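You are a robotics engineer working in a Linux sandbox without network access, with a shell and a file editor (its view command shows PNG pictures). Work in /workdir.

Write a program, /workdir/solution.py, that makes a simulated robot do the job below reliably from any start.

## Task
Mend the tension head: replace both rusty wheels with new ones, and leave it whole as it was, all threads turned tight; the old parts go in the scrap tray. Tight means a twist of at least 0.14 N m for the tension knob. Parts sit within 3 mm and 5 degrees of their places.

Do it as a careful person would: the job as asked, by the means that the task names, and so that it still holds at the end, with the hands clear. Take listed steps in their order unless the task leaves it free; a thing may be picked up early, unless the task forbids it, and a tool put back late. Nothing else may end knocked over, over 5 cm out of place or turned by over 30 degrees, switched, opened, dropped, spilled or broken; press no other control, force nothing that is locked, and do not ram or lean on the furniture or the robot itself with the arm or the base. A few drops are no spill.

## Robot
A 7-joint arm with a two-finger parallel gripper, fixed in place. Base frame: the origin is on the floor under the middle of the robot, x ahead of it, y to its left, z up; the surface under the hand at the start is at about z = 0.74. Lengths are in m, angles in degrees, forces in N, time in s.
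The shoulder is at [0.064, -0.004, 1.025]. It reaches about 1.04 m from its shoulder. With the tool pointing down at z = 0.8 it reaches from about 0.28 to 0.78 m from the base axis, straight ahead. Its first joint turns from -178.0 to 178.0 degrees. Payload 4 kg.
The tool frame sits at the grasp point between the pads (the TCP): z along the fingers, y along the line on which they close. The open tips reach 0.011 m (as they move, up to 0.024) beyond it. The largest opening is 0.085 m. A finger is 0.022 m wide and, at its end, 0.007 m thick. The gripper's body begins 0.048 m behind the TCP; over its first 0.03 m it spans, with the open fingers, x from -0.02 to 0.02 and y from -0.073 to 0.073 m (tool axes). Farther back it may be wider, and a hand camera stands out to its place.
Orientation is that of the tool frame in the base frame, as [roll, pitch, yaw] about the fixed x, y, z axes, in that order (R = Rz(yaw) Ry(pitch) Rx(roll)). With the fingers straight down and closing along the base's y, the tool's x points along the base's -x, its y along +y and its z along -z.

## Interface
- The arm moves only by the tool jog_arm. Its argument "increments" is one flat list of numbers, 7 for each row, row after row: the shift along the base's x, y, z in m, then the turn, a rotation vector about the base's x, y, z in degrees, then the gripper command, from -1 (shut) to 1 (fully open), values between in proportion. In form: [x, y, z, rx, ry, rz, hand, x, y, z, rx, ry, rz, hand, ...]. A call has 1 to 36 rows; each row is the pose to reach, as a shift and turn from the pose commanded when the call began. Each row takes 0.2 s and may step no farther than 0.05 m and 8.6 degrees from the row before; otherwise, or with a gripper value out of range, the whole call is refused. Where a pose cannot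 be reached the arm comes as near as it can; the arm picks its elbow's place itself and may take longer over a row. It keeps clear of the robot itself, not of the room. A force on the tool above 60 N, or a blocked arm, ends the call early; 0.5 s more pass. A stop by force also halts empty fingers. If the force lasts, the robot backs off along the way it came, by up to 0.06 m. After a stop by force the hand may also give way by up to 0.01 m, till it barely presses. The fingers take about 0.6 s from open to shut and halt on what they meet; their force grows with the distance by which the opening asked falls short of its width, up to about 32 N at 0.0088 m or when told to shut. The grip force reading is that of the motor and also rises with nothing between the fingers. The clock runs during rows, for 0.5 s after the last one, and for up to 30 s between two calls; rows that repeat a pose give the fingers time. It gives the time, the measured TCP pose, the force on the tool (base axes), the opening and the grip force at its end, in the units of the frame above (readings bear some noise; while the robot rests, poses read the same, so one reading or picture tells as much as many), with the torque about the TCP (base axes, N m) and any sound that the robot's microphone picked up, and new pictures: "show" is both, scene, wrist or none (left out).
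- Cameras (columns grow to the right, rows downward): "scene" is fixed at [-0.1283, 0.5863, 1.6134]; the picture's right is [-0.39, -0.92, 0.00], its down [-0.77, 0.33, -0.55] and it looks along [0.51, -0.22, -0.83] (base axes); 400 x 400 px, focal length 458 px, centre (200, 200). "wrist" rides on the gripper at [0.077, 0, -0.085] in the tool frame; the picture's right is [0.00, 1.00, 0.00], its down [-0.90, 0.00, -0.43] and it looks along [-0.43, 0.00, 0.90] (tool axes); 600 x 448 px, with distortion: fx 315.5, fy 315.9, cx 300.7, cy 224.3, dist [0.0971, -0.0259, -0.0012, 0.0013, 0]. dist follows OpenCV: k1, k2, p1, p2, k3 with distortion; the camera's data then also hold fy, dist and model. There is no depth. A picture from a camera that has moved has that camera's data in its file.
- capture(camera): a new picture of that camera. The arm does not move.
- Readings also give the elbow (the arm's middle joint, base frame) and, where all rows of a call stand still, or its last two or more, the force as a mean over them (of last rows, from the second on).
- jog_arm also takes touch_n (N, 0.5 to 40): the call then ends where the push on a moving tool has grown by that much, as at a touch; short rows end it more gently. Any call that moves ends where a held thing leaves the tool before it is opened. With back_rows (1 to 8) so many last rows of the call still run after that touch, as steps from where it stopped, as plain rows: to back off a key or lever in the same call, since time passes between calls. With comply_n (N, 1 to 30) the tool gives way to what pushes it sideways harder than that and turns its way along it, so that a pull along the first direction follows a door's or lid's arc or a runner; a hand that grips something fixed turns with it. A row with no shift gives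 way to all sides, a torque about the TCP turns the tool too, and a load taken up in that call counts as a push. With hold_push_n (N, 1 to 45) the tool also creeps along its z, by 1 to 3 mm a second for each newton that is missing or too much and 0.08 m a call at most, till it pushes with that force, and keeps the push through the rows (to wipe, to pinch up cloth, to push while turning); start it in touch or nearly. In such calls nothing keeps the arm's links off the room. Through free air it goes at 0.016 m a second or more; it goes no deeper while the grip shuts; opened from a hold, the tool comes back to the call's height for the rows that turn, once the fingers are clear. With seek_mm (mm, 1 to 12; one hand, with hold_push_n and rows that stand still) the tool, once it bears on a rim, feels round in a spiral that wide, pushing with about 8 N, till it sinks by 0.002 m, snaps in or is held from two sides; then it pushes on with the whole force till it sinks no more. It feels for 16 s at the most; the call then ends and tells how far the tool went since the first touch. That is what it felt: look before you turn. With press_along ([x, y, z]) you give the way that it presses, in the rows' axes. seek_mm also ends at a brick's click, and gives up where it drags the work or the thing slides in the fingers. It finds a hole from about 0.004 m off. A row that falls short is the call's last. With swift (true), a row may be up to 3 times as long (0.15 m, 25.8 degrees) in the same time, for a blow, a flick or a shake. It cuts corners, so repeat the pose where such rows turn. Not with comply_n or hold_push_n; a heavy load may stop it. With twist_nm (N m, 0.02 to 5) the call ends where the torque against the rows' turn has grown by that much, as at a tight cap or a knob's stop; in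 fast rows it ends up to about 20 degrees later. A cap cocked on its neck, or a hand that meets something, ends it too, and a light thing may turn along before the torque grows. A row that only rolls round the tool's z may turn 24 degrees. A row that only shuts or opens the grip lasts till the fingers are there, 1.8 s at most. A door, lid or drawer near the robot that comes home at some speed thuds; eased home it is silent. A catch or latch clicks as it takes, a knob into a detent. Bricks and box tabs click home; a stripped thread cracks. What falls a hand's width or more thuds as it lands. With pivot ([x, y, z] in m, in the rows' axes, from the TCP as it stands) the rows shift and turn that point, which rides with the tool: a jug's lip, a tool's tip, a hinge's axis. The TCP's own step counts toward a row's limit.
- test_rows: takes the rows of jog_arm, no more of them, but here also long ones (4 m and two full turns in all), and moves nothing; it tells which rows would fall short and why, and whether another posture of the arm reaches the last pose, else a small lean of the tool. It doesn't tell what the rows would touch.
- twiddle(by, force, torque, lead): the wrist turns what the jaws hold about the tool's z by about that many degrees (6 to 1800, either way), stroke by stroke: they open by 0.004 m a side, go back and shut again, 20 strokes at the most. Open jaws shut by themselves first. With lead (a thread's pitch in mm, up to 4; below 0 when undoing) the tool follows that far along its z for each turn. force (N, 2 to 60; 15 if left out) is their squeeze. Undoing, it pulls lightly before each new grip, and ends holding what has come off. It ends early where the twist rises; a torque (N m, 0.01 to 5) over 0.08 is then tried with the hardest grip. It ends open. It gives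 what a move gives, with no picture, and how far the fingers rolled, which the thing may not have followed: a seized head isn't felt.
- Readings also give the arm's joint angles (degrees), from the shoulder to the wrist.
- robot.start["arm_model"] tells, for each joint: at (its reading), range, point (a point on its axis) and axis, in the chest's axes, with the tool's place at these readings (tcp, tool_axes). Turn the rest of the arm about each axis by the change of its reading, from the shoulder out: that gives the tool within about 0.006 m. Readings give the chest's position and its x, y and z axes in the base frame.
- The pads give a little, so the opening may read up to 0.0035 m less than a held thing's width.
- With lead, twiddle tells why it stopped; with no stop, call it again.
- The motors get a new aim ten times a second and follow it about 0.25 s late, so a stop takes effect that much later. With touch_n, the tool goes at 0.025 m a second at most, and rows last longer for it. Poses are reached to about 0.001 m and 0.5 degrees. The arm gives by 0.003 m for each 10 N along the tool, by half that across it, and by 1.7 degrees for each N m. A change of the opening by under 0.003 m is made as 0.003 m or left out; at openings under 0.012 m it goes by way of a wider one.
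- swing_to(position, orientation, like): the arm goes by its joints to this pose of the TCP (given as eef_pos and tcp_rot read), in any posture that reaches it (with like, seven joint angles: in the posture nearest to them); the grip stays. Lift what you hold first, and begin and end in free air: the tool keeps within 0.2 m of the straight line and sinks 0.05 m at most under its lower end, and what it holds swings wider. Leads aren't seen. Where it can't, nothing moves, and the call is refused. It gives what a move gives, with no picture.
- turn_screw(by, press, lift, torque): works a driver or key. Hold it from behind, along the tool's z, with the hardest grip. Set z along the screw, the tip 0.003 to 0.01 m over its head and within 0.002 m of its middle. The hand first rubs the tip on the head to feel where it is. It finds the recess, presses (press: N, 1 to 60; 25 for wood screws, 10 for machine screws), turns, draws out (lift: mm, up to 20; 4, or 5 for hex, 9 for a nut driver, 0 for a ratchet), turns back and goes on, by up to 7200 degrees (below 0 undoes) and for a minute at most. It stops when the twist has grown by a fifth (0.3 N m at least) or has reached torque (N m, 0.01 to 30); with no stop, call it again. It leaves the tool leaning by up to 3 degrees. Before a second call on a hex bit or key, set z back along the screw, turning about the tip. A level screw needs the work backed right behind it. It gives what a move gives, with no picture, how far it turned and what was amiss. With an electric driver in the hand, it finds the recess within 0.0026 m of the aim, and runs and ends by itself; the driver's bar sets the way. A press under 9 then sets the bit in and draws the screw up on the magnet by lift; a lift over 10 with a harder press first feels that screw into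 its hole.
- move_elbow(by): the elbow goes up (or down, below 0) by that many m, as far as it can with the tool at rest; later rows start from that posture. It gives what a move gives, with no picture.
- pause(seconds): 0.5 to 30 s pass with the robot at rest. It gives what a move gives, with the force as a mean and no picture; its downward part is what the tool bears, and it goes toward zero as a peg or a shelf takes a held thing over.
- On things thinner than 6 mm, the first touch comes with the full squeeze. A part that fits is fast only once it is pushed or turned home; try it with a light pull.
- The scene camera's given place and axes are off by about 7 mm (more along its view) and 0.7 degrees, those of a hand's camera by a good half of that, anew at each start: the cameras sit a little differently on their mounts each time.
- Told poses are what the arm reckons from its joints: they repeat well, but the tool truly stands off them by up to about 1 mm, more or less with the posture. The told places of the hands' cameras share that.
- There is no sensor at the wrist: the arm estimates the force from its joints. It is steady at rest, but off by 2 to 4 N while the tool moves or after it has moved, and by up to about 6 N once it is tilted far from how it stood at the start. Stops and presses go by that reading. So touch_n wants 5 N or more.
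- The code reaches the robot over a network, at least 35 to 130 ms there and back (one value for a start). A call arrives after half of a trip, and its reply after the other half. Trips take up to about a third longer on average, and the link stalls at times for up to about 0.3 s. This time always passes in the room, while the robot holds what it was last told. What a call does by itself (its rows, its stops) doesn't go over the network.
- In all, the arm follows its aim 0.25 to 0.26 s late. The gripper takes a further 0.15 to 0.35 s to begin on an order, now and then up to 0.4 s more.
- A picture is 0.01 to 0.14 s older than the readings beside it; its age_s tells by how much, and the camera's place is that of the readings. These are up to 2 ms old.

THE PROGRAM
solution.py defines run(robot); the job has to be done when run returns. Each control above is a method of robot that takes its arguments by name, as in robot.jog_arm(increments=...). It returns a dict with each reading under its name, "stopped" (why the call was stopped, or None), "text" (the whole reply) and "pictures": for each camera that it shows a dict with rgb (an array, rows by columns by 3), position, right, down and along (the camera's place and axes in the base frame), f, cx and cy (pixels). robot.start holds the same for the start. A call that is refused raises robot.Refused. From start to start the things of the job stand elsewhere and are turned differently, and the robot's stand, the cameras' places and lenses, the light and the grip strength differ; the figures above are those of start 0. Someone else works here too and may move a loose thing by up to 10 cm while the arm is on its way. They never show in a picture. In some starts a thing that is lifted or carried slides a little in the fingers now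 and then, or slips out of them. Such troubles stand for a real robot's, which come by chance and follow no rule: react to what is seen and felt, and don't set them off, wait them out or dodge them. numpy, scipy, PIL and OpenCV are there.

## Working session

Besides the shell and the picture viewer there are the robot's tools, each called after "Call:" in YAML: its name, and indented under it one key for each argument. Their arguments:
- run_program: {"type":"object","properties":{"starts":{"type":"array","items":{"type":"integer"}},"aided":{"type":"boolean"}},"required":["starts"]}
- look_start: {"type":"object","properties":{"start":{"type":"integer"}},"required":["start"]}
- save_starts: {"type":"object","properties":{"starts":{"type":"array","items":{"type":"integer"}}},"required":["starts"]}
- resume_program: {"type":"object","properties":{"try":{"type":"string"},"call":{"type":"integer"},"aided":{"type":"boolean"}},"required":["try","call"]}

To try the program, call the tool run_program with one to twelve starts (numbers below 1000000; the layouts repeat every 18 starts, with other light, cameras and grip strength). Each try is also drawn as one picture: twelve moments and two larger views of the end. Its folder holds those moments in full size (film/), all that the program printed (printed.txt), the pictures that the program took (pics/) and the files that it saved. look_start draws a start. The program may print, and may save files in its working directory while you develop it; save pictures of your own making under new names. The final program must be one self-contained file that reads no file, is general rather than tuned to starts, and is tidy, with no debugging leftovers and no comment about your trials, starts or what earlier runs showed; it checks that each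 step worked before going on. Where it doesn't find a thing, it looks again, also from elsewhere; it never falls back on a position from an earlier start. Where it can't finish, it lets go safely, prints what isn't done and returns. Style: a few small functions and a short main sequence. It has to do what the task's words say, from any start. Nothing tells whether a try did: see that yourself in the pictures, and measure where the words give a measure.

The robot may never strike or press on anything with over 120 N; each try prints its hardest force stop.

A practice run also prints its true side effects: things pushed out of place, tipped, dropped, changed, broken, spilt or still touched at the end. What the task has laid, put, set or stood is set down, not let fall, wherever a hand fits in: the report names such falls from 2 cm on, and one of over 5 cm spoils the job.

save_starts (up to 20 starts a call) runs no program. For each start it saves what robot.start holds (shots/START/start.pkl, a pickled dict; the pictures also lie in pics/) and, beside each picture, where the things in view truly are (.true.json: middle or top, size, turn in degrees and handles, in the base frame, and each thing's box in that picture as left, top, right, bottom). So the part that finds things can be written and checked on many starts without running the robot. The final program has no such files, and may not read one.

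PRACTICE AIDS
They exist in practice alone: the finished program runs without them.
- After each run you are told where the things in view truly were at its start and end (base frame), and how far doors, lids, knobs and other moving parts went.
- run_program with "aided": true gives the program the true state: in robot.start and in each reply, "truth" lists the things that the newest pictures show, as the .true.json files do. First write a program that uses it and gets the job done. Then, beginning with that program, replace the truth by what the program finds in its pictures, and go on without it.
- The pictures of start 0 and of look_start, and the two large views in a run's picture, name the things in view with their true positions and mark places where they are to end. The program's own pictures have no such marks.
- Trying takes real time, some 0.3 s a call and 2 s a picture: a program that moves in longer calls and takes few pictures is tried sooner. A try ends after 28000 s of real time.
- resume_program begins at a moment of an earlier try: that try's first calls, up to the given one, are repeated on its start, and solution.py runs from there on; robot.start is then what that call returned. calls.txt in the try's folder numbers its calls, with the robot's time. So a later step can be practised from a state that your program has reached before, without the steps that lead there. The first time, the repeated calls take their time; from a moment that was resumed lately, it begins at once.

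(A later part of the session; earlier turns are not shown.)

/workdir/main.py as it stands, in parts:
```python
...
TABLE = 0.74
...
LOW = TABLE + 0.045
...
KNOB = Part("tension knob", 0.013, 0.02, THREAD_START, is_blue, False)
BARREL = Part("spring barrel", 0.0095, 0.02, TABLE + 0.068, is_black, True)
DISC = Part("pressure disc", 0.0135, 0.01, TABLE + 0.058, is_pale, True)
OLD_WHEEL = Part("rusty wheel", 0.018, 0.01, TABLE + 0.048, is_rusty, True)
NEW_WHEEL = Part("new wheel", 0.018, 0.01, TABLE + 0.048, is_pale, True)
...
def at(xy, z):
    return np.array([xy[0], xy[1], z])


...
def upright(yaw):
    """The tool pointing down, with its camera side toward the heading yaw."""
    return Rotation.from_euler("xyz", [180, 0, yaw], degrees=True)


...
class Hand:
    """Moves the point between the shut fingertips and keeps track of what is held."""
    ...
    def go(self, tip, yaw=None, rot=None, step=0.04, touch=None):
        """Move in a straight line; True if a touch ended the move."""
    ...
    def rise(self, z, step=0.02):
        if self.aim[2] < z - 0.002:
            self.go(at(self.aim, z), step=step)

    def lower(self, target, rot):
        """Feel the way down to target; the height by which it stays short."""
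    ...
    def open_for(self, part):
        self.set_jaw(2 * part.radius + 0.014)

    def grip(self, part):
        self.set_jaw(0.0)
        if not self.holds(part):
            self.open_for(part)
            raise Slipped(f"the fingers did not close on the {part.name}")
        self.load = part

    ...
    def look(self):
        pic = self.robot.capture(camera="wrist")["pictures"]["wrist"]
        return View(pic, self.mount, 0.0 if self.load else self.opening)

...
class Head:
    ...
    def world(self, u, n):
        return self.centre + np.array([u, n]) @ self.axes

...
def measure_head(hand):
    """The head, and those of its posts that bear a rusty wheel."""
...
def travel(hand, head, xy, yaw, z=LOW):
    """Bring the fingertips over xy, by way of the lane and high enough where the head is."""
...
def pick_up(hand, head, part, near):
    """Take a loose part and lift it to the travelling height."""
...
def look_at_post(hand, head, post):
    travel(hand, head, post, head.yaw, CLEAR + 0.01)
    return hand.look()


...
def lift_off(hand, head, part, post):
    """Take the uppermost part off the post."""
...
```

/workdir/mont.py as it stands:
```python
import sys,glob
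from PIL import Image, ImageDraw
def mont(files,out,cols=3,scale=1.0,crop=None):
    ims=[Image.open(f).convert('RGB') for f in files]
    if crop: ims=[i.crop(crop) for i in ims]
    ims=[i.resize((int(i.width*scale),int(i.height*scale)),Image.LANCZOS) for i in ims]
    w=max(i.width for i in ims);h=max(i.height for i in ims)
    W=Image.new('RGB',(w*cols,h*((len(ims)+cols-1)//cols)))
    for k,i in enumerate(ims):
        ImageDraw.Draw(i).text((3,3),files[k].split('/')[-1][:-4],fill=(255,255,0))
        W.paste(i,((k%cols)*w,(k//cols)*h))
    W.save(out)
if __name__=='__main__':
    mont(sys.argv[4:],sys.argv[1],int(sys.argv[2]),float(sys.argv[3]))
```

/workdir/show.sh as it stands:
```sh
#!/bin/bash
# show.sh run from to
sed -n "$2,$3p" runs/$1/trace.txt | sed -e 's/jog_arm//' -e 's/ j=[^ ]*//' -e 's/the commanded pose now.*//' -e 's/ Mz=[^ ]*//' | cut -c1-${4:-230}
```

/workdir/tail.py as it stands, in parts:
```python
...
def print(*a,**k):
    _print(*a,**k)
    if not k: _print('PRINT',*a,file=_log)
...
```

View /workdir/m.png

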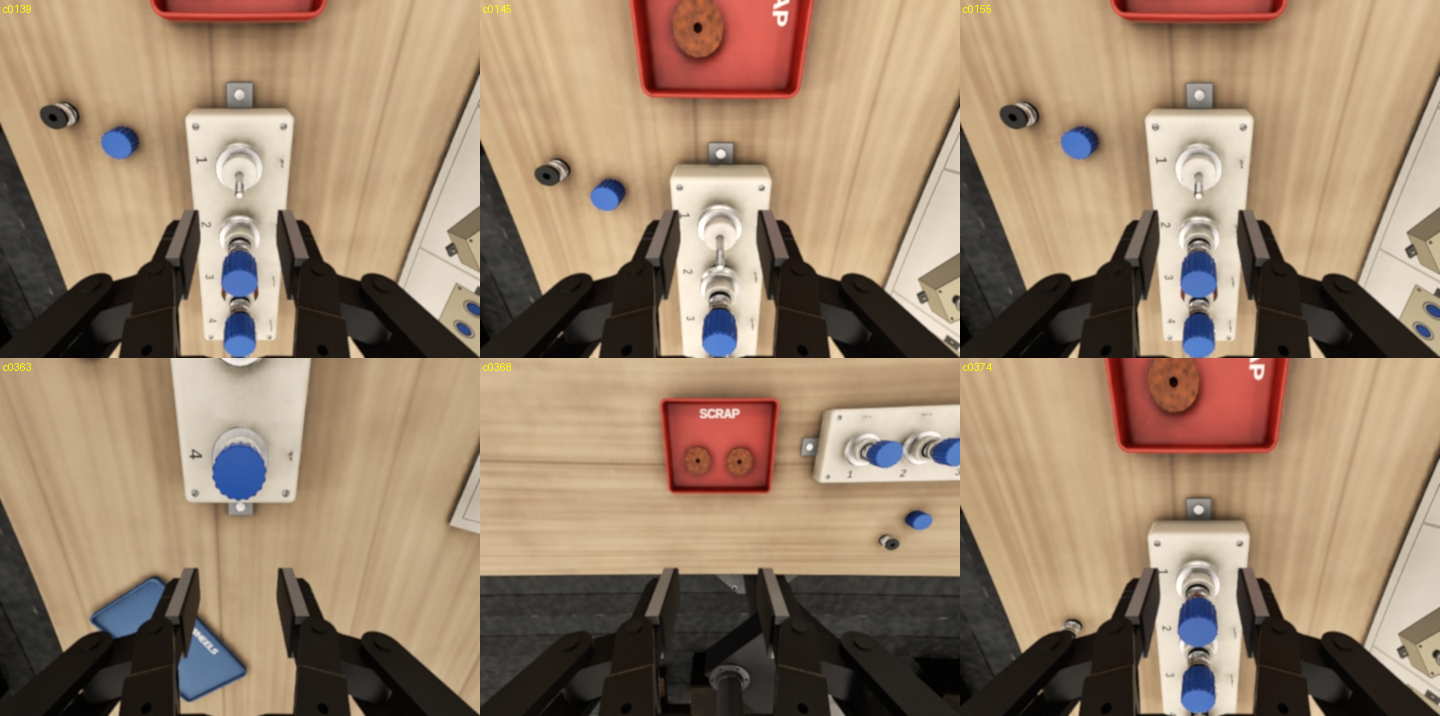

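```bash
cd /workdir && for s in 7 9 13 16; do grep -n "PRINT" runs/011_start$s/trace.txt | head -3 | cut -c1-100; done; n=$(grep -n PRINT runs/011_start7/trace.txt | head -1 | cut -d: -f1); ./show.sh 011_start7 $((n-16)) $((n+22)) 200
```

```text
145:PRINT the rusty wheel slipped out; trying again
197:PRINT not done: no rusty wheel was found
304:PRINT the tension knob slipped out; trying again
358:PRINT taking a new hold of the tension knob
406:PRINT taking a new hold of the tension knob
330:PRINT wheel replaced; its knob bears a twist of 0.37 N m
463:PRINT the rusty wheel slipped out; trying again
490:PRINT the fingers did not get down round the rusty wheel; looking again
195:PRINT the new wheel slipped out; trying again
332:PRINT wheel replaced; its knob bears a twist of 0.43 N m
658:PRINT wheel replaced; its knob bears a twist of 0.52 N m
> sits_on rusty wheel [0.4017, 0.4747] 0.788 0.006
< sits_on [0.4017, 0.4744]
> lift_off rusty wheel [0.4017, 0.4747]
   #81  t=339.2 p=[0.4023, 0.4748, 0.8943] r=[-179.8, 0.0, 134.2] F=[-0.7, 0.9, -0.8] w=0.0496
> close_on rusty wheel [0.4017, 0.4747, 0.788] 134.6182
   #82  t=340.8 p=[0.4016, 0.4746, 0.8296] r=[-180.0, 0.3, 134.7] F=[-0.5, 0.3, 0.6] w=0.0496
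   #83 {'touch_n': 6} t=342.8 p=[0.4018, 0.475, 0.814] r=[-180.0, 0.3, 134.7] F=[0.5, 0.2, -0.1] w=0.0496
   #84  t=344.6 p=[0.4014, 0.4752, 0.8144] r=[179.8, 0.1, 134.8] F=[0.3, -0.4, -0.6] w=0.0359
< close_on None
   #85  t=347.6 p=[0.4016, 0.4748, 0.8744] r=[179.8, 0.1, 134.8] F=[0.2, -0.5, -0.8] w=0.0359
   #86  t=348.4 p=[0.4018, 0.4745, 0.8838] r=[-179.8, -0.2, 134.8] F=[1.5, 0.4, -1.9] w=0.0359
< lift_off None
> discard [0.2745, 0.598]
   #87  t=349.8 p=[0.3239, 0.3971, 0.8846] r=[-180.0, -0.3, 134.7] F=[0.4, 0.2, 0.1] w=0.0359
   #88  t=351.8 p=[0.2344, 0.4884, 0.8842] r=[-179.9, -0.3, 134.8] F=[-0.1, 0.0, -0.2] w=0.0 stopped in row 5: the held thing left the tool; the commanded pose is now the measured one
< discard RAISED Slipped('the rusty wheel slipped out')
PRINT the rusty wheel slipped out; trying again
   #89  t=353.1 p=[0.2344, 0.4883, 0.8842] r=[-179.9, -0.3, 134.8] F=[-0.2, 0.0, -0.2] w=0.0496
   #90  t=353.9 p=[0.2343, 0.4878, 0.894] r=[-179.9, -0.3, 134.8] F=[1.5, 0.4, -0.3] w=0.0496
   #91  t=355.5 p=[0.3236, 0.3969, 0.8938] r=[-179.9, -0.3, 134.8] F=[0.7, 0.0, -0.6] w=0.0496
   #92  t=356.9 p=[0.4018, 0.475, 0.8936] r=[180.0, 0.1, 134.7] F=[-0.1, 0.6, -0.9] w=0.0496
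   #93 capture
> sits_on rusty wheel [0.4017, 0.4747] 0.788 0.006
< sits_on None
> pick_up rusty wheel [0.2343, 0.4885, 0.74]
   #94  t=357.8 p=[0.4017, 0.4749, 0.894] r=[179.8, 0.1, 134.7] F=[0.4, 0.5, -0.6] w=0.0496
> locate rusty wheel [0.2343, 0.4885, 0.74] ()
> hover_over rusty wheel [0.2343, 0.4885, 0.74] ()
   #95  t=358.6 p=[0.4017, 0.4752, 0.8838] r=[179.8, 0.1, 134.7] F=[-1.0, -0.4, 0.0] w=0.0496
   #96  t=360.1 p=[0.3237, 0.3975, 0.8848] r=[180.0, 0.2, 134.6] F=[0.7, 1.1, -0.8] w=0.0496
   #97  t=361.0 p=[0.3234, 0.3983, 0.8239] r=[-179.7, 0.2, 134.7] F=[0.9, 0.0, -1.2] w=0.0496
   #98  t=362.8 p=[0.2344, 0.4885, 0.824] r=[179.9, 0.1, 134.6] F=[0.0, 0.6, -1.4] w=0.0496
   #99 capture
> spot_part rusty wheel [0.2343, 0.4885, 0.74] 0.12
< spot_part ()
< hover_over None
   #100  t=364.3 p=[0.2344, 0.4886, 0.8839] r=[179.8, -0.1, 134.6] F=[0.6, -0.3, -0.8] w=0.0496
   #101  t=365.6 p=[0.2839, 0.5382, 0.8841] r=[-179.9, -0.1, 134.6] F=[0.6, -0.2, -0.2] w=0.0496
   #102  t=368.6 p=[0.2838, 0.5383, 1.0437] r=[180.0, 0.1, 44.4] F=[-0.9, 1.3, -1.4] w=0.0496
```

View /workdir/runs/011_start7/film.png

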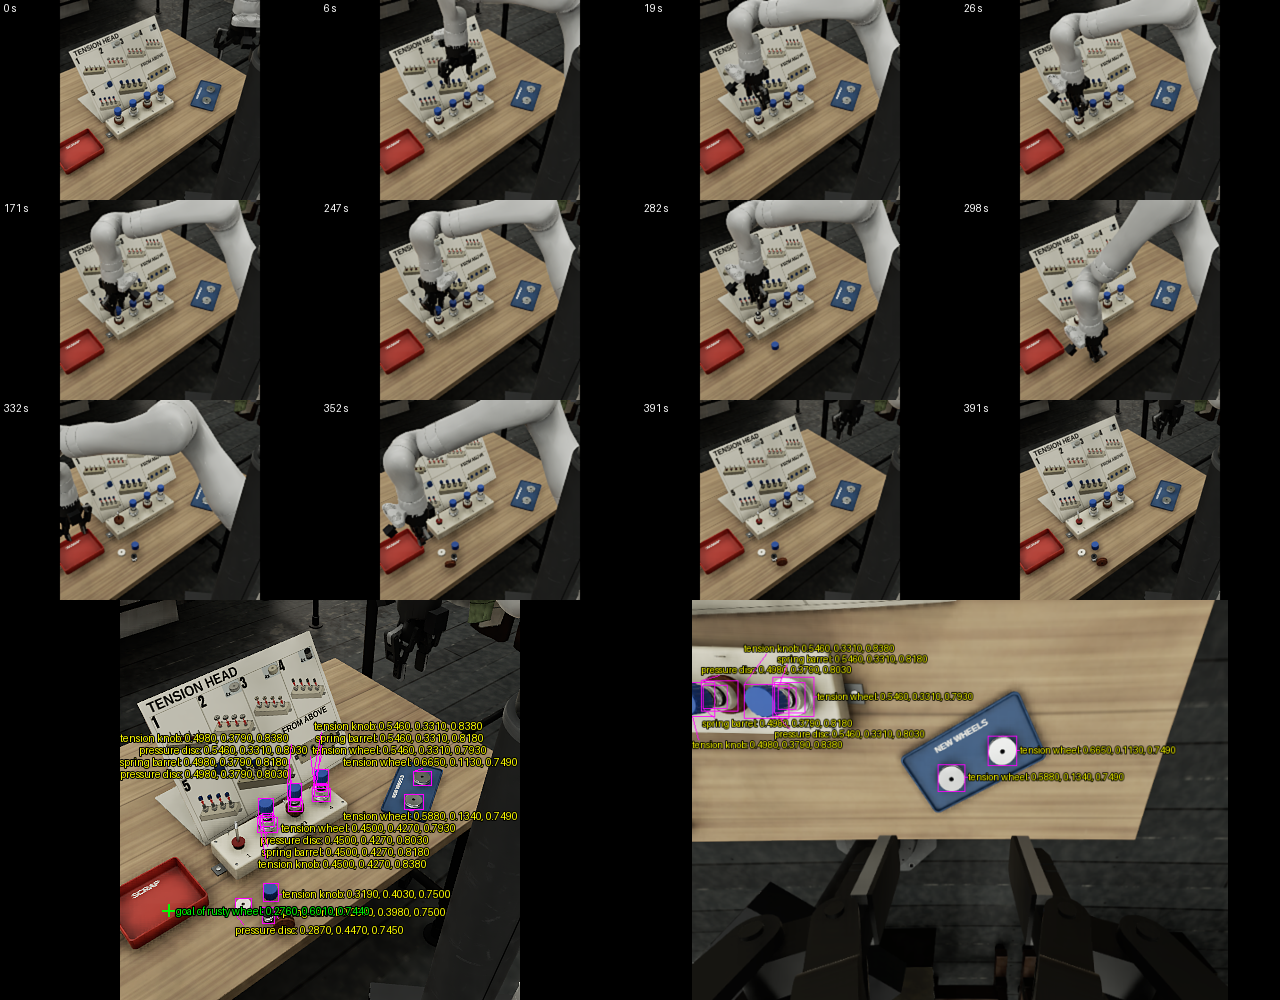

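```bash
cd /workdir && ./show.sh 011_start9 292 304 170; ./show.sh 011_start9 305 620 150 | grep "capture .\|PRINT\|stopped\|< spot_part (\[\|< offset" | head -40; echo; ./show.sh 011_start13 455 463 170;  ./show.sh 011_start13 464 520 150 | grep "capture .\|PRINT\|stopped\|< spot_part (\[" ; echo; ./show.sh 011_start16 186 195 170; ./show.sh 011_start16 196 225 150 | grep "capture .\|PRINT\|stopped\|< spot_part (\["
```

```text
< spot_part ([0.213, 0.5097, 0.74])
< hover_over ([0.213, 0.5097, 0.74],134.5789)
< locate ([0.213, 0.5097, 0.74],134.5789)
> close_on tension knob [0.213, 0.5097, 0.74] 134.5789
   #172  t=485.6 p=[0.2131, 0.5102, 0.7921] r=[-180.0, 0.1, 134.7] F=[-0.1, -0.7, 0.6] w=0.0401
   #173 {'touch_n': 6} t=488.4 p=[0.2128, 0.5097, 0.7656] r=[-179.7, -0.2, 134.4] F=[0.3, -1.6, 0.2] w=0.0401
   #174  t=489.6 p=[0.213, 0.5097, 0.7658] r=[-179.8, -0.2, 134.4] F=[0.5, -1.5, 0.6] w=0.0255
< close_on None
   #175  t=491.0 p=[0.2132, 0.5095, 0.8043] r=[-179.7, -0.2, 134.3] F=[0.2, -0.1, -2.1] w=0.0255
< pick_up None
   #176  t=492.5 p=[0.213, 0.5093, 0.884] r=[-180.0, 0.1, 134.4] F=[-1.6, 1.2, -1.2] w=0.0255
   #177  t=493.8 p=[0.2911, 0.5775, 0.8834] r=[-179.9, 0.1, 134.4] F=[-0.9, -1.1, -1.2] w=0.0 stopped in row 4: the held thing left the tool; the commanded pose is now th
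PRINT the tension knob slipped out; trying again
   #181 capture tension knob[0.124, 0.556, 0.75]y-32.0t180
< spot_part ([0.1336, 0.5602, 0.74],[0.1252, 0.5583, 0.74])
< spot_part ([0.1249, 0.5558, 0.74])
   #200 capture tension knob[0.296, 0.582, 0.867]y-32.0t180
< offset_of_load [-0.001, 0.002]
   #202 {'touch_n': 6} t=525.5 p=[0.2961, 0.5819, 0.8668] r=[-180.0, 0.0, 134.6] F=[0.4, 1.2, 0.6] w=0.0269 stopped in row 6: the force on the tool ch
   #203 {'touch_n': 6} t=526.8 p=[0.2962, 0.582, 0.8668] r=[-180.0, 0.0, 134.6] F=[0.3, 1.2, 0.7] w=0.0269 stopped in row 4: the force on the tool cha
   #205 {'touch_n': 6} t=545.3 p=[0.2909, 0.5807, 0.8669] r=[179.7, 0.1, 134.6] F=[1.2, -0.8, 0.3] w=0.0269 stopped in row 4: the force on the tool ch
   #207 {'touch_n': 6} t=563.7 p=[0.2928, 0.5753, 0.8668] r=[179.1, -0.2, 134.4] F=[-0.3, -1.1, 0.4] w=0.0269 stopped in row 3: the force on the tool 
PRINT taking a new hold of the tension knob
   #212 capture tension knob[0.222, 0.5, 0.867]y-33.0t180
   #215 {'touch_n': 6} t=590.3 p=[0.2176, 0.5043, 0.7662] r=[180.0, 0.2, 134.7] F=[-0.3, 0.8, 1.1] w=0.0269 stopped in row 9: the force on the tool ch
   #216 {'touch_n': 6} t=591.5 p=[0.2176, 0.5044, 0.7662] r=[180.0, 0.2, 134.7] F=[-0.5, 1.0, 0.8] w=0.0269 stopped in row 3: the force on the tool ch
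   #222 capture tension knob[0.217, 0.505, 0.75]y-33.0t180
< spot_part ([0.218, 0.5053, 0.74],[0.2127, 0.5129, 0.74],[0.2126, 0.5129, 0.74])
   #229 capture tension knob[0.296, 0.582, 0.868]y-33.0t180
< offset_of_load [0.0, 0.0015]
   #231 {'touch_n': 6} t=609.0 p=[0.2969, 0.5813, 0.8669] r=[-180.0, -0.2, 134.2] F=[-1.0, 0.4, 1.9] w=0.0269 stopped in row 6: the force on the tool 
   #232 {'touch_n': 6} t=610.2 p=[0.2969, 0.5813, 0.8669] r=[179.9, -0.2, 134.2] F=[-0.8, 0.5, 1.7] w=0.0269 stopped in row 3: the force on the tool c
   #234 {'touch_n': 6} t=628.7 p=[0.291, 0.58, 0.867] r=[179.6, 0.0, 134.4] F=[0.0, -1.0, -0.7] w=0.0269 stopped in row 4: the force on the tool chang
   #236 {'touch_n': 6} t=647.1 p=[0.2929, 0.5745, 0.8668] r=[179.0, 0.0, 134.3] F=[-0.8, 0.3, 0.8] w=0.0269 stopped in row 3: the force on the tool ch
PRINT taking a new hold of the tension knob
   #241 capture tension knob[0.224, 0.5, 0.868]y-33.0t180
   #244 {'touch_n': 6} t=672.8 p=[0.2204, 0.5051, 0.7662] r=[179.9, -0.1, 134.7] F=[0.0, -0.7, 1.1] w=0.0269 stopped in row 8: the force on the tool c
   #245 {'touch_n': 6} t=674.0 p=[0.2205, 0.5052, 0.7661] r=[179.9, -0.1, 134.7] F=[0.0, -0.6, 1.1] w=0.0269 stopped in row 3: the force on the tool c
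   #251 capture tension knob[0.22, 0.505, 0.75]y-33.0t180
< spot_part ([0.2214, 0.5061, 0.74],[0.2178, 0.5129, 0.74])
   #258 capture tension knob[0.297, 0.582, 0.867]y-18.0t180
< offset_of_load [-0.0008, 0.001]
   #260 {'touch_n': 6} t=691.7 p=[0.2964, 0.5815, 0.8667] r=[-180.0, 0.2, 134.4] F=[-1.0, 0.6, 1.4] w=0.0265 stopped in row 6: the force on the tool c
   #261 {'touch_n': 6} t=693.0 p=[0.2963, 0.5815, 0.8667] r=[180.0, 0.2, 134.9] F=[-0.7, 1.0, 0.9] w=0.0265 stopped in row 3: the force on the tool ch
   #263 {'touch_n': 6} t=711.4 p=[0.2995, 0.5761, 0.8668] r=[179.3, 0.0, 134.5] F=[0.2, 0.8, 0.1] w=0.0265 stopped in row 3: the force on the tool cha
   #265 {'touch_n': 6} t=729.8 p=[0.3014, 0.5704, 0.8666] r=[178.8, -0.1, 134.3] F=[0.8, 1.1, -0.7] w=0.0265 stopped in row 3: the force on the tool c
PRINT taking a new hold of the tension knob
   #268  t=741.0 p=[0.2314, 0.4921, 0.8835] r=[180.0, -0.1, 134.3] F=[-0.3, 1.5, 0.0] w=0.0 heard: thud stopped in row 4: the held thing left the tool
PRINT the tension knob slipped out; trying again
   #272 capture spring barrel[0.296, 0.582, 0.818]y-45.0t0 tension knob[0.128, 0.584, 0.753]y-31.0t90
< spot_part ([0.1309, 0.5865, 0.74])
   #284 capture scrap tray[0.17, 0.707, 0.755]y-45.0t0
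< spot_part ([0.1246, 0.5894, 0.74])

   #267  t=1013.9 p=[0.4271, 0.3783, 0.8738] r=[-179.9, -0.1, 134.4] F=[-1.6, 0.5, 0.1] w=0.0361
   #268  t=1014.6 p=[0.4278, 0.3777, 0.8843] r=[-179.9, -0.1, 134.4] F=[-1.2, -0.2, 1.0] w=0.0361
< lift_off None
> discard [0.183, 0.614]
   #269  t=1016.0 p=[0.3483, 0.3, 0.8842] r=[179.8, 0.2, 134.4] F=[-1.1, 0.7, 1.1] w=0.0361
   #270  t=1018.8 p=[0.1455, 0.5075, 0.8842] r=[179.9, 0.1, 135.0] F=[-0.7, -0.1, 0.1] w=0.0361
   #271  t=1020.3 p=[0.2038, 0.5643, 0.8837] r=[180.0, 0.2, 135.0] F=[-0.6, 0.1, 1.2] w=0.0 stopped in row 3: the held thing left the tool; the commanded pose is now the 
< discard RAISED Slipped('the rusty wheel slipped out')
PRINT the rusty wheel slipped out; trying again
< spot_part ([0.2141, 0.5542, 0.744],[0.165, 0.6049, 0.744])
   #286 {'touch_n': 6} t=1038.9 p=[0.2146, 0.5542, 0.7849] r=[-179.9, -0.1, 134.5] F=[-1.5, 0.7, 1.9] w=0.0508 stopped in row 4: the force on the tool
PRINT the fingers did not get down round the rusty wheel; looking again
< spot_part ([0.2143, 0.5544, 0.744],[0.1652, 0.6051, 0.744])
   #295 {'touch_n': 6} t=1049.2 p=[0.2143, 0.5551, 0.7844] r=[179.9, 0.1, 104.9] F=[-0.7, 0.4, 0.5] w=0.0504 stopped in row 3: the force on the tool c

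   #114  t=393.9 p=[0.218, 0.5044, 0.8842] r=[-180.0, 0.0, 135.0] F=[2.0, -0.7, 0.4] w=0.0359
   #115  t=395.3 p=[0.2952, 0.5821, 0.8832] r=[-179.9, 0.0, 135.0] F=[2.0, -0.7, -0.2] w=0.0359
> offset_of_load
   #116 capture tension wheel[0.296, 0.581, 0.862]y-153.0t0
< offset_of_load [0.0009, 0.0]
> slide_on [0.2953, 0.5824]
   #117  t=396.6 p=[0.2956, 0.5824, 0.8728] r=[-179.9, 0.0, 134.9] F=[3.5, -0.3, 1.3] w=0.0359
   #118 {'touch_n': 6} t=398.6 p=[0.2894, 0.5784, 0.8591] r=[-178.9, 0.1, 135.2] F=[-0.8, -4.5, 1.5] w=0.0199 stopped in row 7: the held thing left the tool; the commande
< slide_on RAISED Slipped('the new wheel slipped out')
PRINT the new wheel slipped out; trying again
   #123 capture tension wheel[0.295, 0.581, 0.793]y-157.0t0
< spot_part ([0.1833, 0.5539, 0.74])
```

```bash
cd /workdir && ls runs/011_start7/*.png | tail -7; ls runs/011_start9/c*.png | tail -42 | tr '\n' ' '
```

```text
runs/011_start7/c0093.png
runs/011_start7/c0099.png
runs/011_start7/c0103.png
runs/011_start7/c0107.png
runs/011_start7/c0113.png
runs/011_start7/c0119.png
runs/011_start7/film.png
runs/011_start9/c0009.png runs/011_start9/c0011.png runs/011_start9/c0016.png runs/011_start9/c0018.png runs/011_start9/c0033.png runs/011_start9/c0042.png runs/011_start9/c0050.png runs/011_start9/c0059.png runs/011_start9/c0067.png runs/011_start9/c0077.png runs/011_start9/c0082.png runs/011_start9/c0092.png runs/011_start9/c0105.png runs/011_start9/c0108.png runs/011_start9/c0117.png runs/011_start9/c0127.png runs/011_start9/c0131.png runs/011_start9/c0138.png runs/011_start9/c0146.png runs/011_start9/c0150.png runs/011_start9/c0157.png runs/011_start9/c0167.png runs/011_start9/c0171.png runs/011_start9/c0181.png runs/011_start9/c0185.png runs/011_start9/c0188.png runs/011_start9/c0191.png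 runs/011_start9/c0200.png runs/011_start9/c0212.png runs/011_start9/c0222.png runs/011_start9/c0229.png runs/011_start9/c0241.png runs/011_start9/c0251.png runs/011_start9/c0258.png runs/011_start9/c0272.png runs/011_start9/c0276.png runs/011_start9/c0279.png runs/011_start9/c0284.png runs/011_start9/c0293.png runs/011_start9/c0302.png runs/011_start9/c0311.png runs/011_start9/c0320.png 
```

```bash
cd /workdir && python3 mont.py m.png 3 0.8 runs/011_start7/c0103.png runs/011_start7/c0107.png runs/011_start9/c0188.png runs/011_start9/c0191.png runs/011_start9/c0200.png runs/011_start9/c0284.png runs/011_start9/c0171.png runs/011_start9/c0293.png runs/011_start13/c0283.png; ./show.sh 011_start13 500 530 150 | head -24
```

```text
> spot_part rusty wheel [0.2141, 0.5542, 0.744] 0.12
< spot_part ([0.2143, 0.5544, 0.744],[0.1652, 0.6051, 0.744])
< hover_over ([0.2143, 0.5544, 0.744],104.6266)
< locate ([0.2143, 0.5544, 0.744],104.6266)
> close_on rusty wheel [0.2143, 0.5544, 0.744] 104.6266
   #294  t=1048.0 p=[0.2142, 0.5546, 0.7866] r=[179.9, 0.1, 104.9] F=[-1.0, 0.5, 1.0] w=0.0504
   #295 {'touch_n': 6} t=1049.2 p=[0.2143, 0.5551, 0.7844] r=[179.9, 0.1, 104.9] F=[-0.7, 0.4, 0.5] w=0.0504 stopped in row 3: the force on the tool c
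   #296 {'touch_n': 6} t=1051.0 p=[0.2144, 0.5537, 0.7702] r=[179.9, 0.1, 104.4] F=[-0.7, 1.0, 1.3] w=0.0504
   #297  t=1052.7 p=[0.2143, 0.5537, 0.7702] r=[179.9, 0.1, 104.4] F=[-0.9, 0.8, 1.6] w=0.0373
< close_on None
   #298  t=1054.8 p=[0.2146, 0.5533, 0.8069] r=[179.9, 0.1, 104.4] F=[-1.6, 0.1, 0.1] w=0.0373
< pick_up None
> discard [0.183, 0.614]
   #299  t=1056.4 p=[0.2138, 0.5537, 0.8829] r=[179.9, 0.1, 104.4] F=[-0.6, -0.3, -0.1] w=0.0373
   #300  t=1057.7 p=[0.1563, 0.4957, 0.884] r=[-179.9, -0.4, 104.3] F=[0.1, -0.7, -0.3] w=0.0373
   #301  t=1059.1 p=[0.1453, 0.5067, 0.8839] r=[179.9, 0.0, 134.2] F=[-0.6, 0.4, 1.4] w=0.0373
   #302  t=1060.3 p=[0.2043, 0.5638, 0.8834] r=[-179.7, 0.1, 134.4] F=[-0.9, -0.7, -0.3] w=0.0363
   #303 capture
   #304  t=1062.8 p=[0.2178, 0.5931, 0.8094] r=[-179.8, 0.1, 134.4] F=[-0.9, 0.1, -0.9] w=0.0363
> set_down [0.2182, 0.593, 0.744] 134.6266
   #305  t=1064.0 p=[0.2177, 0.5922, 0.7835] r=[-179.9, 0.0, 134.9] F=[-0.4, 0.0, 0.0] w=0.0363
   #306 {'touch_n': 6} t=1066.4 p=[0.2181, 0.5939, 0.7702] r=[-179.9, 0.0, 134.9] F=[0.5, -0.4, 1.1] w=0.0363 stopped in row 8: the force on the tool 
   #307 {'touch_n': 6} t=1067.7 p=[0.2178, 0.5937, 0.7702] r=[180.0, 0.0, 134.4] F=[-1.0, 0.2, 1.3] w=0.0363 stopped in row 3: the force on the tool c
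   #308  t=1068.8 p=[0.2178, 0.5936, 0.7702] r=[180.0, 0.0, 134.4] F=[-1.0, 0.4, 1.1] w=0.0504Traceback (most recent call last):
  File "/workdir/mont.py", line 14, in <module>
    mont(sys.argv[4:],sys.argv[1],int(sys.argv[2]),float(sys.argv[3]))
    ~~~~^^^^^^^^^^^^^^^^^^^^^^^^^^^^^^^^^^^^^^^^^^^^^^^^^^^^^^^^^^^^^^
  File "/workdir/mont.py", line 4, in mont
    ims=[Image.open(f).convert('RGB') for f in files]
         ~~~~~~~~~~^^^
    fp = builtins.open(filename, "rb")
FileNotFoundError: [Errno 2] No such file or directory: 'runs/011_start13/c0283.png'
```

View /workdir/m.png

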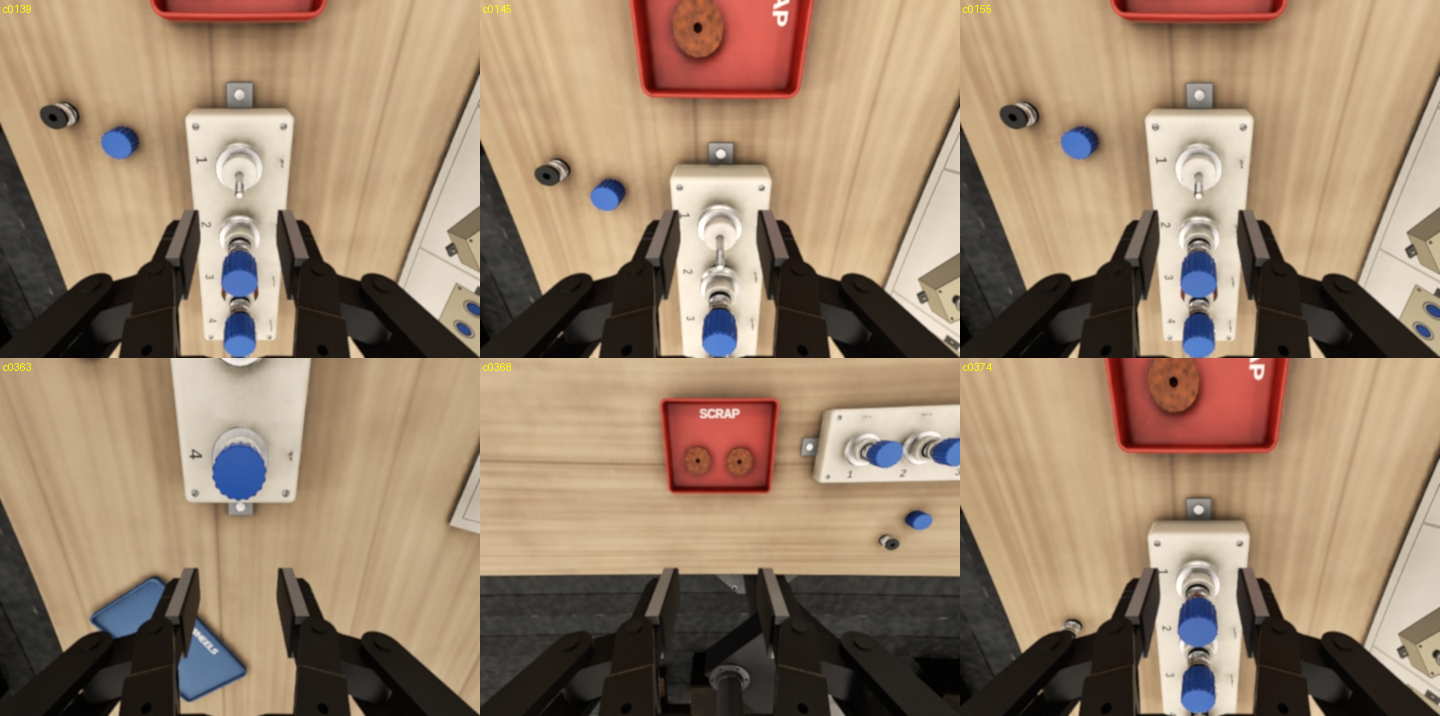

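```bash
cd /workdir && python3 mont.py m.png 3 0.8 runs/011_start7/c0103.png runs/011_start7/c0107.png runs/011_start9/c0188.png runs/011_start9/c0191.png runs/011_start9/c0200.png runs/011_start9/c0284.png runs/011_start9/c0171.png runs/011_start9/c0293.png runs/011_start13/c0293.png
```

```text
(no output)
```

View /workdir/m.png

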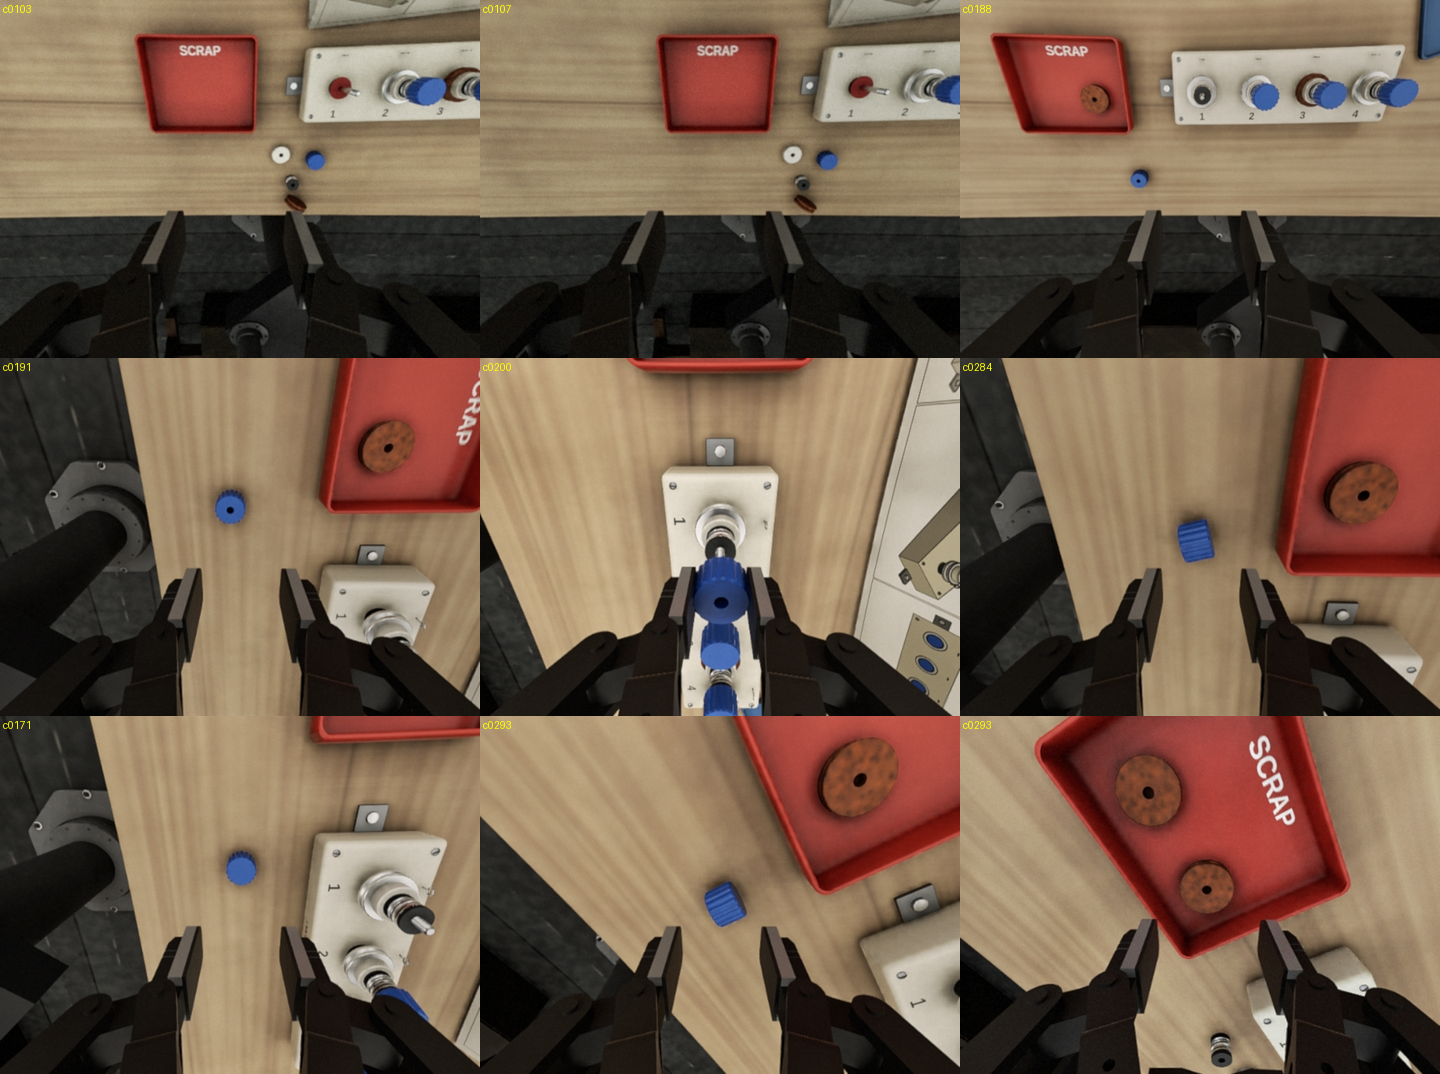

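```bash
cd /workdir && cp main.py main_v1.py && cat > exp1.py <<'E'

def truth_of(hand, name, near):
    r = hand.robot.capture(camera="wrist")
    c = [t for t in r.get('truth') or [] if t['name'] == name]
    c.sort(key=lambda t: np.linalg.norm(np.array(t['centre'][:2]) - near[:2]))
    return c[0] if c else None

def tip(hand, head, spot, part):
    travel(hand, head, spot, head.yaw)
    rot = upright(head.yaw) * Rotation.from_euler("y", 62, degrees=True)
    hand.go(at(spot, TABLE + 0.035), rot=rot)
    hand.lower(at(spot, TABLE + 0.005), rot)
    hand.open_for(part)
    hand.go(at(hand.aim, TABLE + 0.05), rot=rot, step=0.01)
    hand.go(at(hand.aim, TABLE + 0.06), head.yaw)

def shots(hand, head, spot):
    for du, dn, z, yaw in ((0, 0, 0.06, 0), (0.077, 0, 0.06, 0), (0, 0, 0.06, -60), (0.03, -0.02, 0.13, -120), (0, 0.05, 0.28, -90)):
        hand.go(at(spot + np.array([du, dn]) @ head.axes, TABLE + z), head.yaw + yaw)
        hand.look()
    hand.go(at(spot, TABLE + 0.13), head.yaw)
    hand.go(at(spot, TABLE + 0.06), head.yaw)

def run(robot):
    hand = Hand(robot)
    head, rusty = measure_head(hand)
    np.save('cal.npy', np.r_[hand.mount, np.ravel(head.posts)])
    post = rusty[0]
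    names = {KNOB: 'tension knob', BARREL: 'spring barrel', DISC: 'pressure disc', OLD_WHEEL: 'rusty wheel', NEW_WHEEL: 'tension wheel'}
    for part, u in ((KNOB, -0.24), (BARREL, -0.17), (DISC, -0.10), (OLD_WHEEL, -0.03), (NEW_WHEEL, 0.04)):
        if part is NEW_WHEEL:
            pick_up(hand, head, part, None)
        else:
            look_at_post(hand, head, post)
            lift_off(hand, head, part, post)
        spot = head.world(u, -0.13)
        for k in range(2):
            tip(hand, head, spot, part)
            shots(hand, head, spot)
            t = truth_of(hand, names[part], spot)
            print(part.name, t and (t['centre'], t['tilt']), np.round(spot, 3))
            if k == 1 or t is None: break
            c = np.array(t['centre'])
            hand.go(at(c, TABLE + 0.045), head.yaw)
            hand.lower(at(c, max(c[2] - 0.006, TABLE + 0.002)), upright(head.yaw))
            hand.grip(part)
            hand.rise(LOW, 0.01)
E
cat main.py exp1.py tail.py > solution.py; python3 -c "import solution"
```

```text
(no output)
```

Call:
run_program:
  starts: [0,1,8]
  aided: true

```text
start 0: the program ran to its end; ended at 523 s after 222 calls; force stops 0; side effects: none; picture: runs/012_start0/film.png
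truly, at the start (base frame, m): tension wheel middle [0.588, 0.211, 0.749], turned -148.0 degrees; pressure disc middle [0.331, 0.475, 0.803], turned -45.0 degrees; spring barrel middle [0.331, 0.475, 0.818], turned -45.0 degrees; tension wheel middle [0.379, 0.427, 0.793], turned -45.0 degrees; pressure disc middle [0.379, 0.427, 0.803], turned -45.0 degrees; spring barrel middle [0.379, 0.427, 0.818], turned -45.0 degrees; tension wheel middle [0.631, 0.144, 0.749], turned -148.0 degrees; pressure disc middle [0.427, 0.379, 0.803], turned -45.0 degrees; spring barrel middle [0.427, 0.379, 0.818], turned -45.0 degrees; tension wheel middle [0.475, 0.331, 0.793], turned -45.0 degrees; pressure disc middle [0.475, 0.331, 0.803], turned -45.0 degrees; spring barrel middle [0.475, 0.331, 0.818], turned -45.0 degrees; tension knob middle [0.331, 0.475, 0.838], turned -45.0 degrees; tension knob middle [0.379, 0.427, 0.838], turned -45.0 degrees; tension knob middle [0.427, 0.379, 0.838], turned -45.0 degrees; tension knob middle [0.475, 0.331, 0.838], turned -45.0 degrees
truly, at the end (base frame, m): 
tension knob ([0.157, 0.469, 0.753], 90) [0.141 0.481]
tension knob ([0.149, 0.473, 0.75], 180) [0.141 0.481]
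spring barrel ([0.203, 0.424, 0.75], 90) [0.191 0.431]
spring barrel None [0.191 0.431]
pressure disc None [0.241 0.382]
rusty wheel None [0.29  0.333]
new wheel None [0.34  0.284]

start 1: the program ran to its end; ended at 518 s after 219 calls; force stops 0; side effects: none; picture: runs/012_start1/film.png
truly, at the start (base frame, m): tension wheel middle [0.55, 0.318, 0.749], turned -129.0 degrees; pressure disc middle [0.402, 0.617, 0.803], turned -45.0 degrees; spring barrel middle [0.402, 0.617, 0.818], turned -45.0 degrees; tension wheel middle [0.45, 0.569, 0.793], turned -45.0 degrees; pressure disc middle [0.45, 0.569, 0.803], turned -45.0 degrees; spring barrel middle [0.45, 0.569, 0.818], turned -45.0 degrees; tension wheel middle [0.612, 0.268, 0.749], turned -129.0 degrees; pressure disc middle [0.498, 0.521, 0.803], turned -45.0 degrees; spring barrel middle [0.498, 0.521, 0.818], turned -45.0 degrees; tension wheel middle [0.546, 0.472, 0.793], turned -45.0 degrees; pressure disc middle [0.546, 0.472, 0.803], turned -45.0 degrees; spring barrel middle [0.546, 0.472, 0.818], turned -45.0 degrees; tension knob middle [0.402, 0.617, 0.838], turned -45.0 degrees; tension knob middle [0.45, 0.569, 0.838], turned -45.0 degrees; tension knob middle [0.498, 0.521, 0.838], turned -45.0 degrees; tension knob middle [0.546, 0.472, 0.838], turned -45.0 degrees
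truly, at the end (base frame, m): 
tension knob ([0.219, 0.609, 0.753], 90) [0.211 0.623]
tension knob ([0.214, 0.62, 0.75], 180) [0.211 0.623]
spring barrel ([0.269, 0.561, 0.75], 90) [0.26  0.574]
spring barrel None [0.26  0.574]
pressure disc None [0.31  0.524]
rusty wheel None [0.36  0.475]
new wheel None [0.409 0.426]

start 8: the program ran to its end; ended at 580 s after 264 calls; force stops 0; side effects: none; picture: runs/012_start8/film.png
truly, at the start (base frame, m): tension wheel middle [0.609, 0.038, 0.749], turned -100.0 degrees; tension wheel middle [0.45, 0.356, 0.793], turned -45.0 degrees; tension wheel middle [0.688, 0.024, 0.749], turned -100.0 degrees; pressure disc middle [0.498, 0.308, 0.803], turned -45.0 degrees; spring barrel middle [0.498, 0.308, 0.818], turned -45.0 degrees; tension wheel middle [0.546, 0.26, 0.793], turned -45.0 degrees; pressure disc middle [0.546, 0.26, 0.803], turned -45.0 degrees; spring barrel middle [0.546, 0.26, 0.818], turned -45.0 degrees; tension knob middle [0.402, 0.405, 0.838], turned -45.0 degrees; tension knob middle [0.45, 0.356, 0.838], turned -45.0 degrees; tension knob middle [0.498, 0.308, 0.838], turned -45.0 degrees; tension knob middle [0.546, 0.26, 0.838], turned -45.0 degrees; rusty wheel middle [0.402, 0.405, 0.793], turned -45.0 degrees; rusty wheel middle [0.498, 0.308, 0.793], turned -45.0 degrees; tension scrap top [0.276, 0.53, 0.744], turned -45.0 degrees; spares tray middle [0.65, 0.041, 0.744], turned -10.0 degrees
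truly, at the end (base frame, m): 
tension knob ([0.229, 0.399, 0.753], 90) [0.213 0.409]
tension knob ([0.218, 0.404, 0.75], 180) [0.213 0.409]
spring barrel ([0.274, 0.352, 0.75], 90) [0.262 0.36 ]
spring barrel None [0.262 0.36 ]
pressure disc None [0.312 0.31 ]
rusty wheel ([0.354, 0.269, 0.745], 0) [0.361 0.261]
rusty wheel ([0.353, 0.268, 0.745], 0) [0.361 0.261]
new wheel ([0.404, 0.218, 0.745], 0) [0.411 0.211]
new wheel ([0.404, 0.218, 0.745], 0) [0.411 0.211]
```

```bash
cd /workdir; grep -v "^[<>]" runs/012_start0/trace.txt | sed -n 38,50p | sed -e 's/jog_arm//' -e 's/the commanded pose now.*//' | cut -c1-200; grep -h "short\|stopped" runs/012_start*/trace.txt | grep -v "as much as" | cut -c1-300; python3 - <<'E'
import glob
from mont import mont
import pickle
for s in (0,):
    fs=sorted(glob.glob(f'runs/012_start{s}/c*.png'))
    print([f[-8:-4] for f in fs])
E
```

```text
   #38 capture tension knob[0.157, 0.469, 0.753]y-134.0t90
   #39  t=287.4 p=[0.1949, 0.4263, 0.8243] r=[179.8, -0.2, 135.2] F=[-0.7, 0.0, 0.8] Mz=-0.16 w=0.0399 j=103.6,42.3
   #40 capture
   #41  t=289.6 p=[0.1418, 0.4812, 0.8233] r=[-179.9, 0.2, 75.1] F=[-1.5, -1.0, 1.4] Mz=-0.07 w=0.0399 j=95.2,-11.9
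   #42 capture
   #43  t=292.1 p=[0.148, 0.446, 0.8941] r=[-180.0, 0.2, 15.3] F=[-1.2, 0.1, 0.8] Mz=-0.12 w=0.0399 j=98.2,-58.9
   #44 capture
   #45  t=293.7 p=[0.1767, 0.5156, 1.0444] r=[-180.0, -0.1, 45.4] F=[-0.8, -1.3, 0.3] Mz=-0.19 w=0.0399 j=65.1,-31.6
   #46 capture
   #47  t=296.7 p=[0.1414, 0.4812, 0.8942] r=[-179.7, 0.0, 135.4] F=[-1.1, -0.1, 2.1] Mz=-0.03 w=0.0399 j=90.4,44.0
   #48  t=297.7 p=[0.1405, 0.4809, 0.8234] r=[-180.0, -0.1, 135.2] F=[-0.6, -1.1, -0.1] Mz=0.09 w=0.0399 j=95.3,41.3
   #49 capture
PRINT tension knob ([0.157, 0.469, 0.753], 90) [0.141 0.481]
   #25 twiddle{'by': -720, 'lead': np.float64(-1.0), 'force': 60} t=265.1 p=[0.331, 0.4737, 0.8662] r=[-179.8, 0.0, -103.5] F=[-1.4, 0.3, -0.2] Mz=-0.2 w=0.0255 j=79.0,163.8 fingers rolled: -180.0 strokes: 2 stopped: it has come off its thread and is still held
   #27 twiddle{'by': -720, 'lead': np.float64(-1.0), 'force': 60} t=262.4 p=[0.4006, 0.617, 0.8656] r=[-179.9, -0.1, -135.7] F=[0.8, 0.6, -1.4] Mz=0.03 w=0.0256 j=21.7,159.1 fingers rolled: -190.0 strokes: 2 stopped: it has come off its thread and is still held
   #25 twiddle{'by': -720, 'lead': np.float64(-1.0), 'force': 60} t=260.9 p=[0.4017, 0.4054, 0.866] r=[179.9, 0.1, -114.5] F=[3.2, -2.0, -0.5] Mz=-0.05 w=0.0255 j=82.7,162.0 fingers rolled: -180.0 strokes: 2 stopped: it has come off its thread and is still held
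['0002', '0004', '0006', '0009', '0011', '0014', '0038', '0040', '0042', '0044', '0046', '0049', '0062', '0064', '0066', '0068', '0070', '0073', '0077', '0091', '0093', '0095', '0097', '0099', '0102', '0115', '0117', '0119', '0121', '0123', '0126', '0129', '0144', '0146', '0148', '0150', '0152', '0155', '0158', '0173', '0175', '0177', '0179', '0181', '0184', '0190', '0193', '0197', '0211', '0213', '0215', '0217', '0219', '0222']
```

```bash
cd /workdir && grep -v "^[<>]" runs/012_start0/trace.txt | sed -n 30,37p | sed -e 's/jog_arm//' -e 's/the commanded pose now.*//' | cut -c1-170; python3 - <<'E'
from mont import mont
d='runs/012_start0/c0%s.png'
ns=['038','040','062','064','091','093','115','117','144','146','173','175','211','213','197']
mont([d%n for n in ns],'m.png',5,1.6,(210,20,390,260))
E
```

```text
   #30  t=273.2 p=[0.1413, 0.4814, 0.8095] r=[179.7, -0.1, 135.4] F=[-1.2, -1.3, 0.9] Mz=-0.18 w=0.0255 j=95.8,36.5
   #31  t=275.6 p=[0.1562, 0.4663, 0.7861] r=[-179.9, -61.9, 135.3] F=[-2.4, -1.4, 0.5] Mz=-0.32 w=0.0255 j=112.5,82.8
   #32 {'touch_n': 6} t=278.4 p=[0.156, 0.4654, 0.7651] r=[-179.9, -62.1, 135.2] F=[-2.6, -0.3, 0.2] Mz=-0.19 w=0.0255 j=111.6,84.2 stopped in row 11: the force on the to
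   #33 {'touch_n': 6} t=279.4 p=[0.1564, 0.4654, 0.7652] r=[-179.9, -62.1, 135.2] F=[-2.2, -0.4, 0.8] Mz=-0.18 w=0.0255 j=111.6,84.2 stopped in row 2: the force on the to
   #34  t=280.6 p=[0.1563, 0.4654, 0.7651] r=[-179.9, -62.1, 135.2] F=[-2.6, -0.4, 0.3] Mz=-0.14 w=0.0399 j=111.6,84.2
   #35  t=281.9 p=[0.1566, 0.466, 0.8016] r=[-179.9, -62.0, 135.2] F=[-1.7, -0.7, 0.0] Mz=-0.39 w=0.0399 j=113.2,81.6
   #36  t=284.8 p=[0.1422, 0.4796, 0.8227] r=[179.8, 0.0, 135.0] F=[-1.7, -0.7, 0.4] Mz=0.02 w=0.0399 j=95.5,35.8
   #37  t=286.4 p=[0.1415, 0.481, 0.8237] r=[179.8, -0.1, 135.0] F=[-2.1, -0.9, 0.1] Mz=-0.14 w=0.0399 j=95.2,35.8
```

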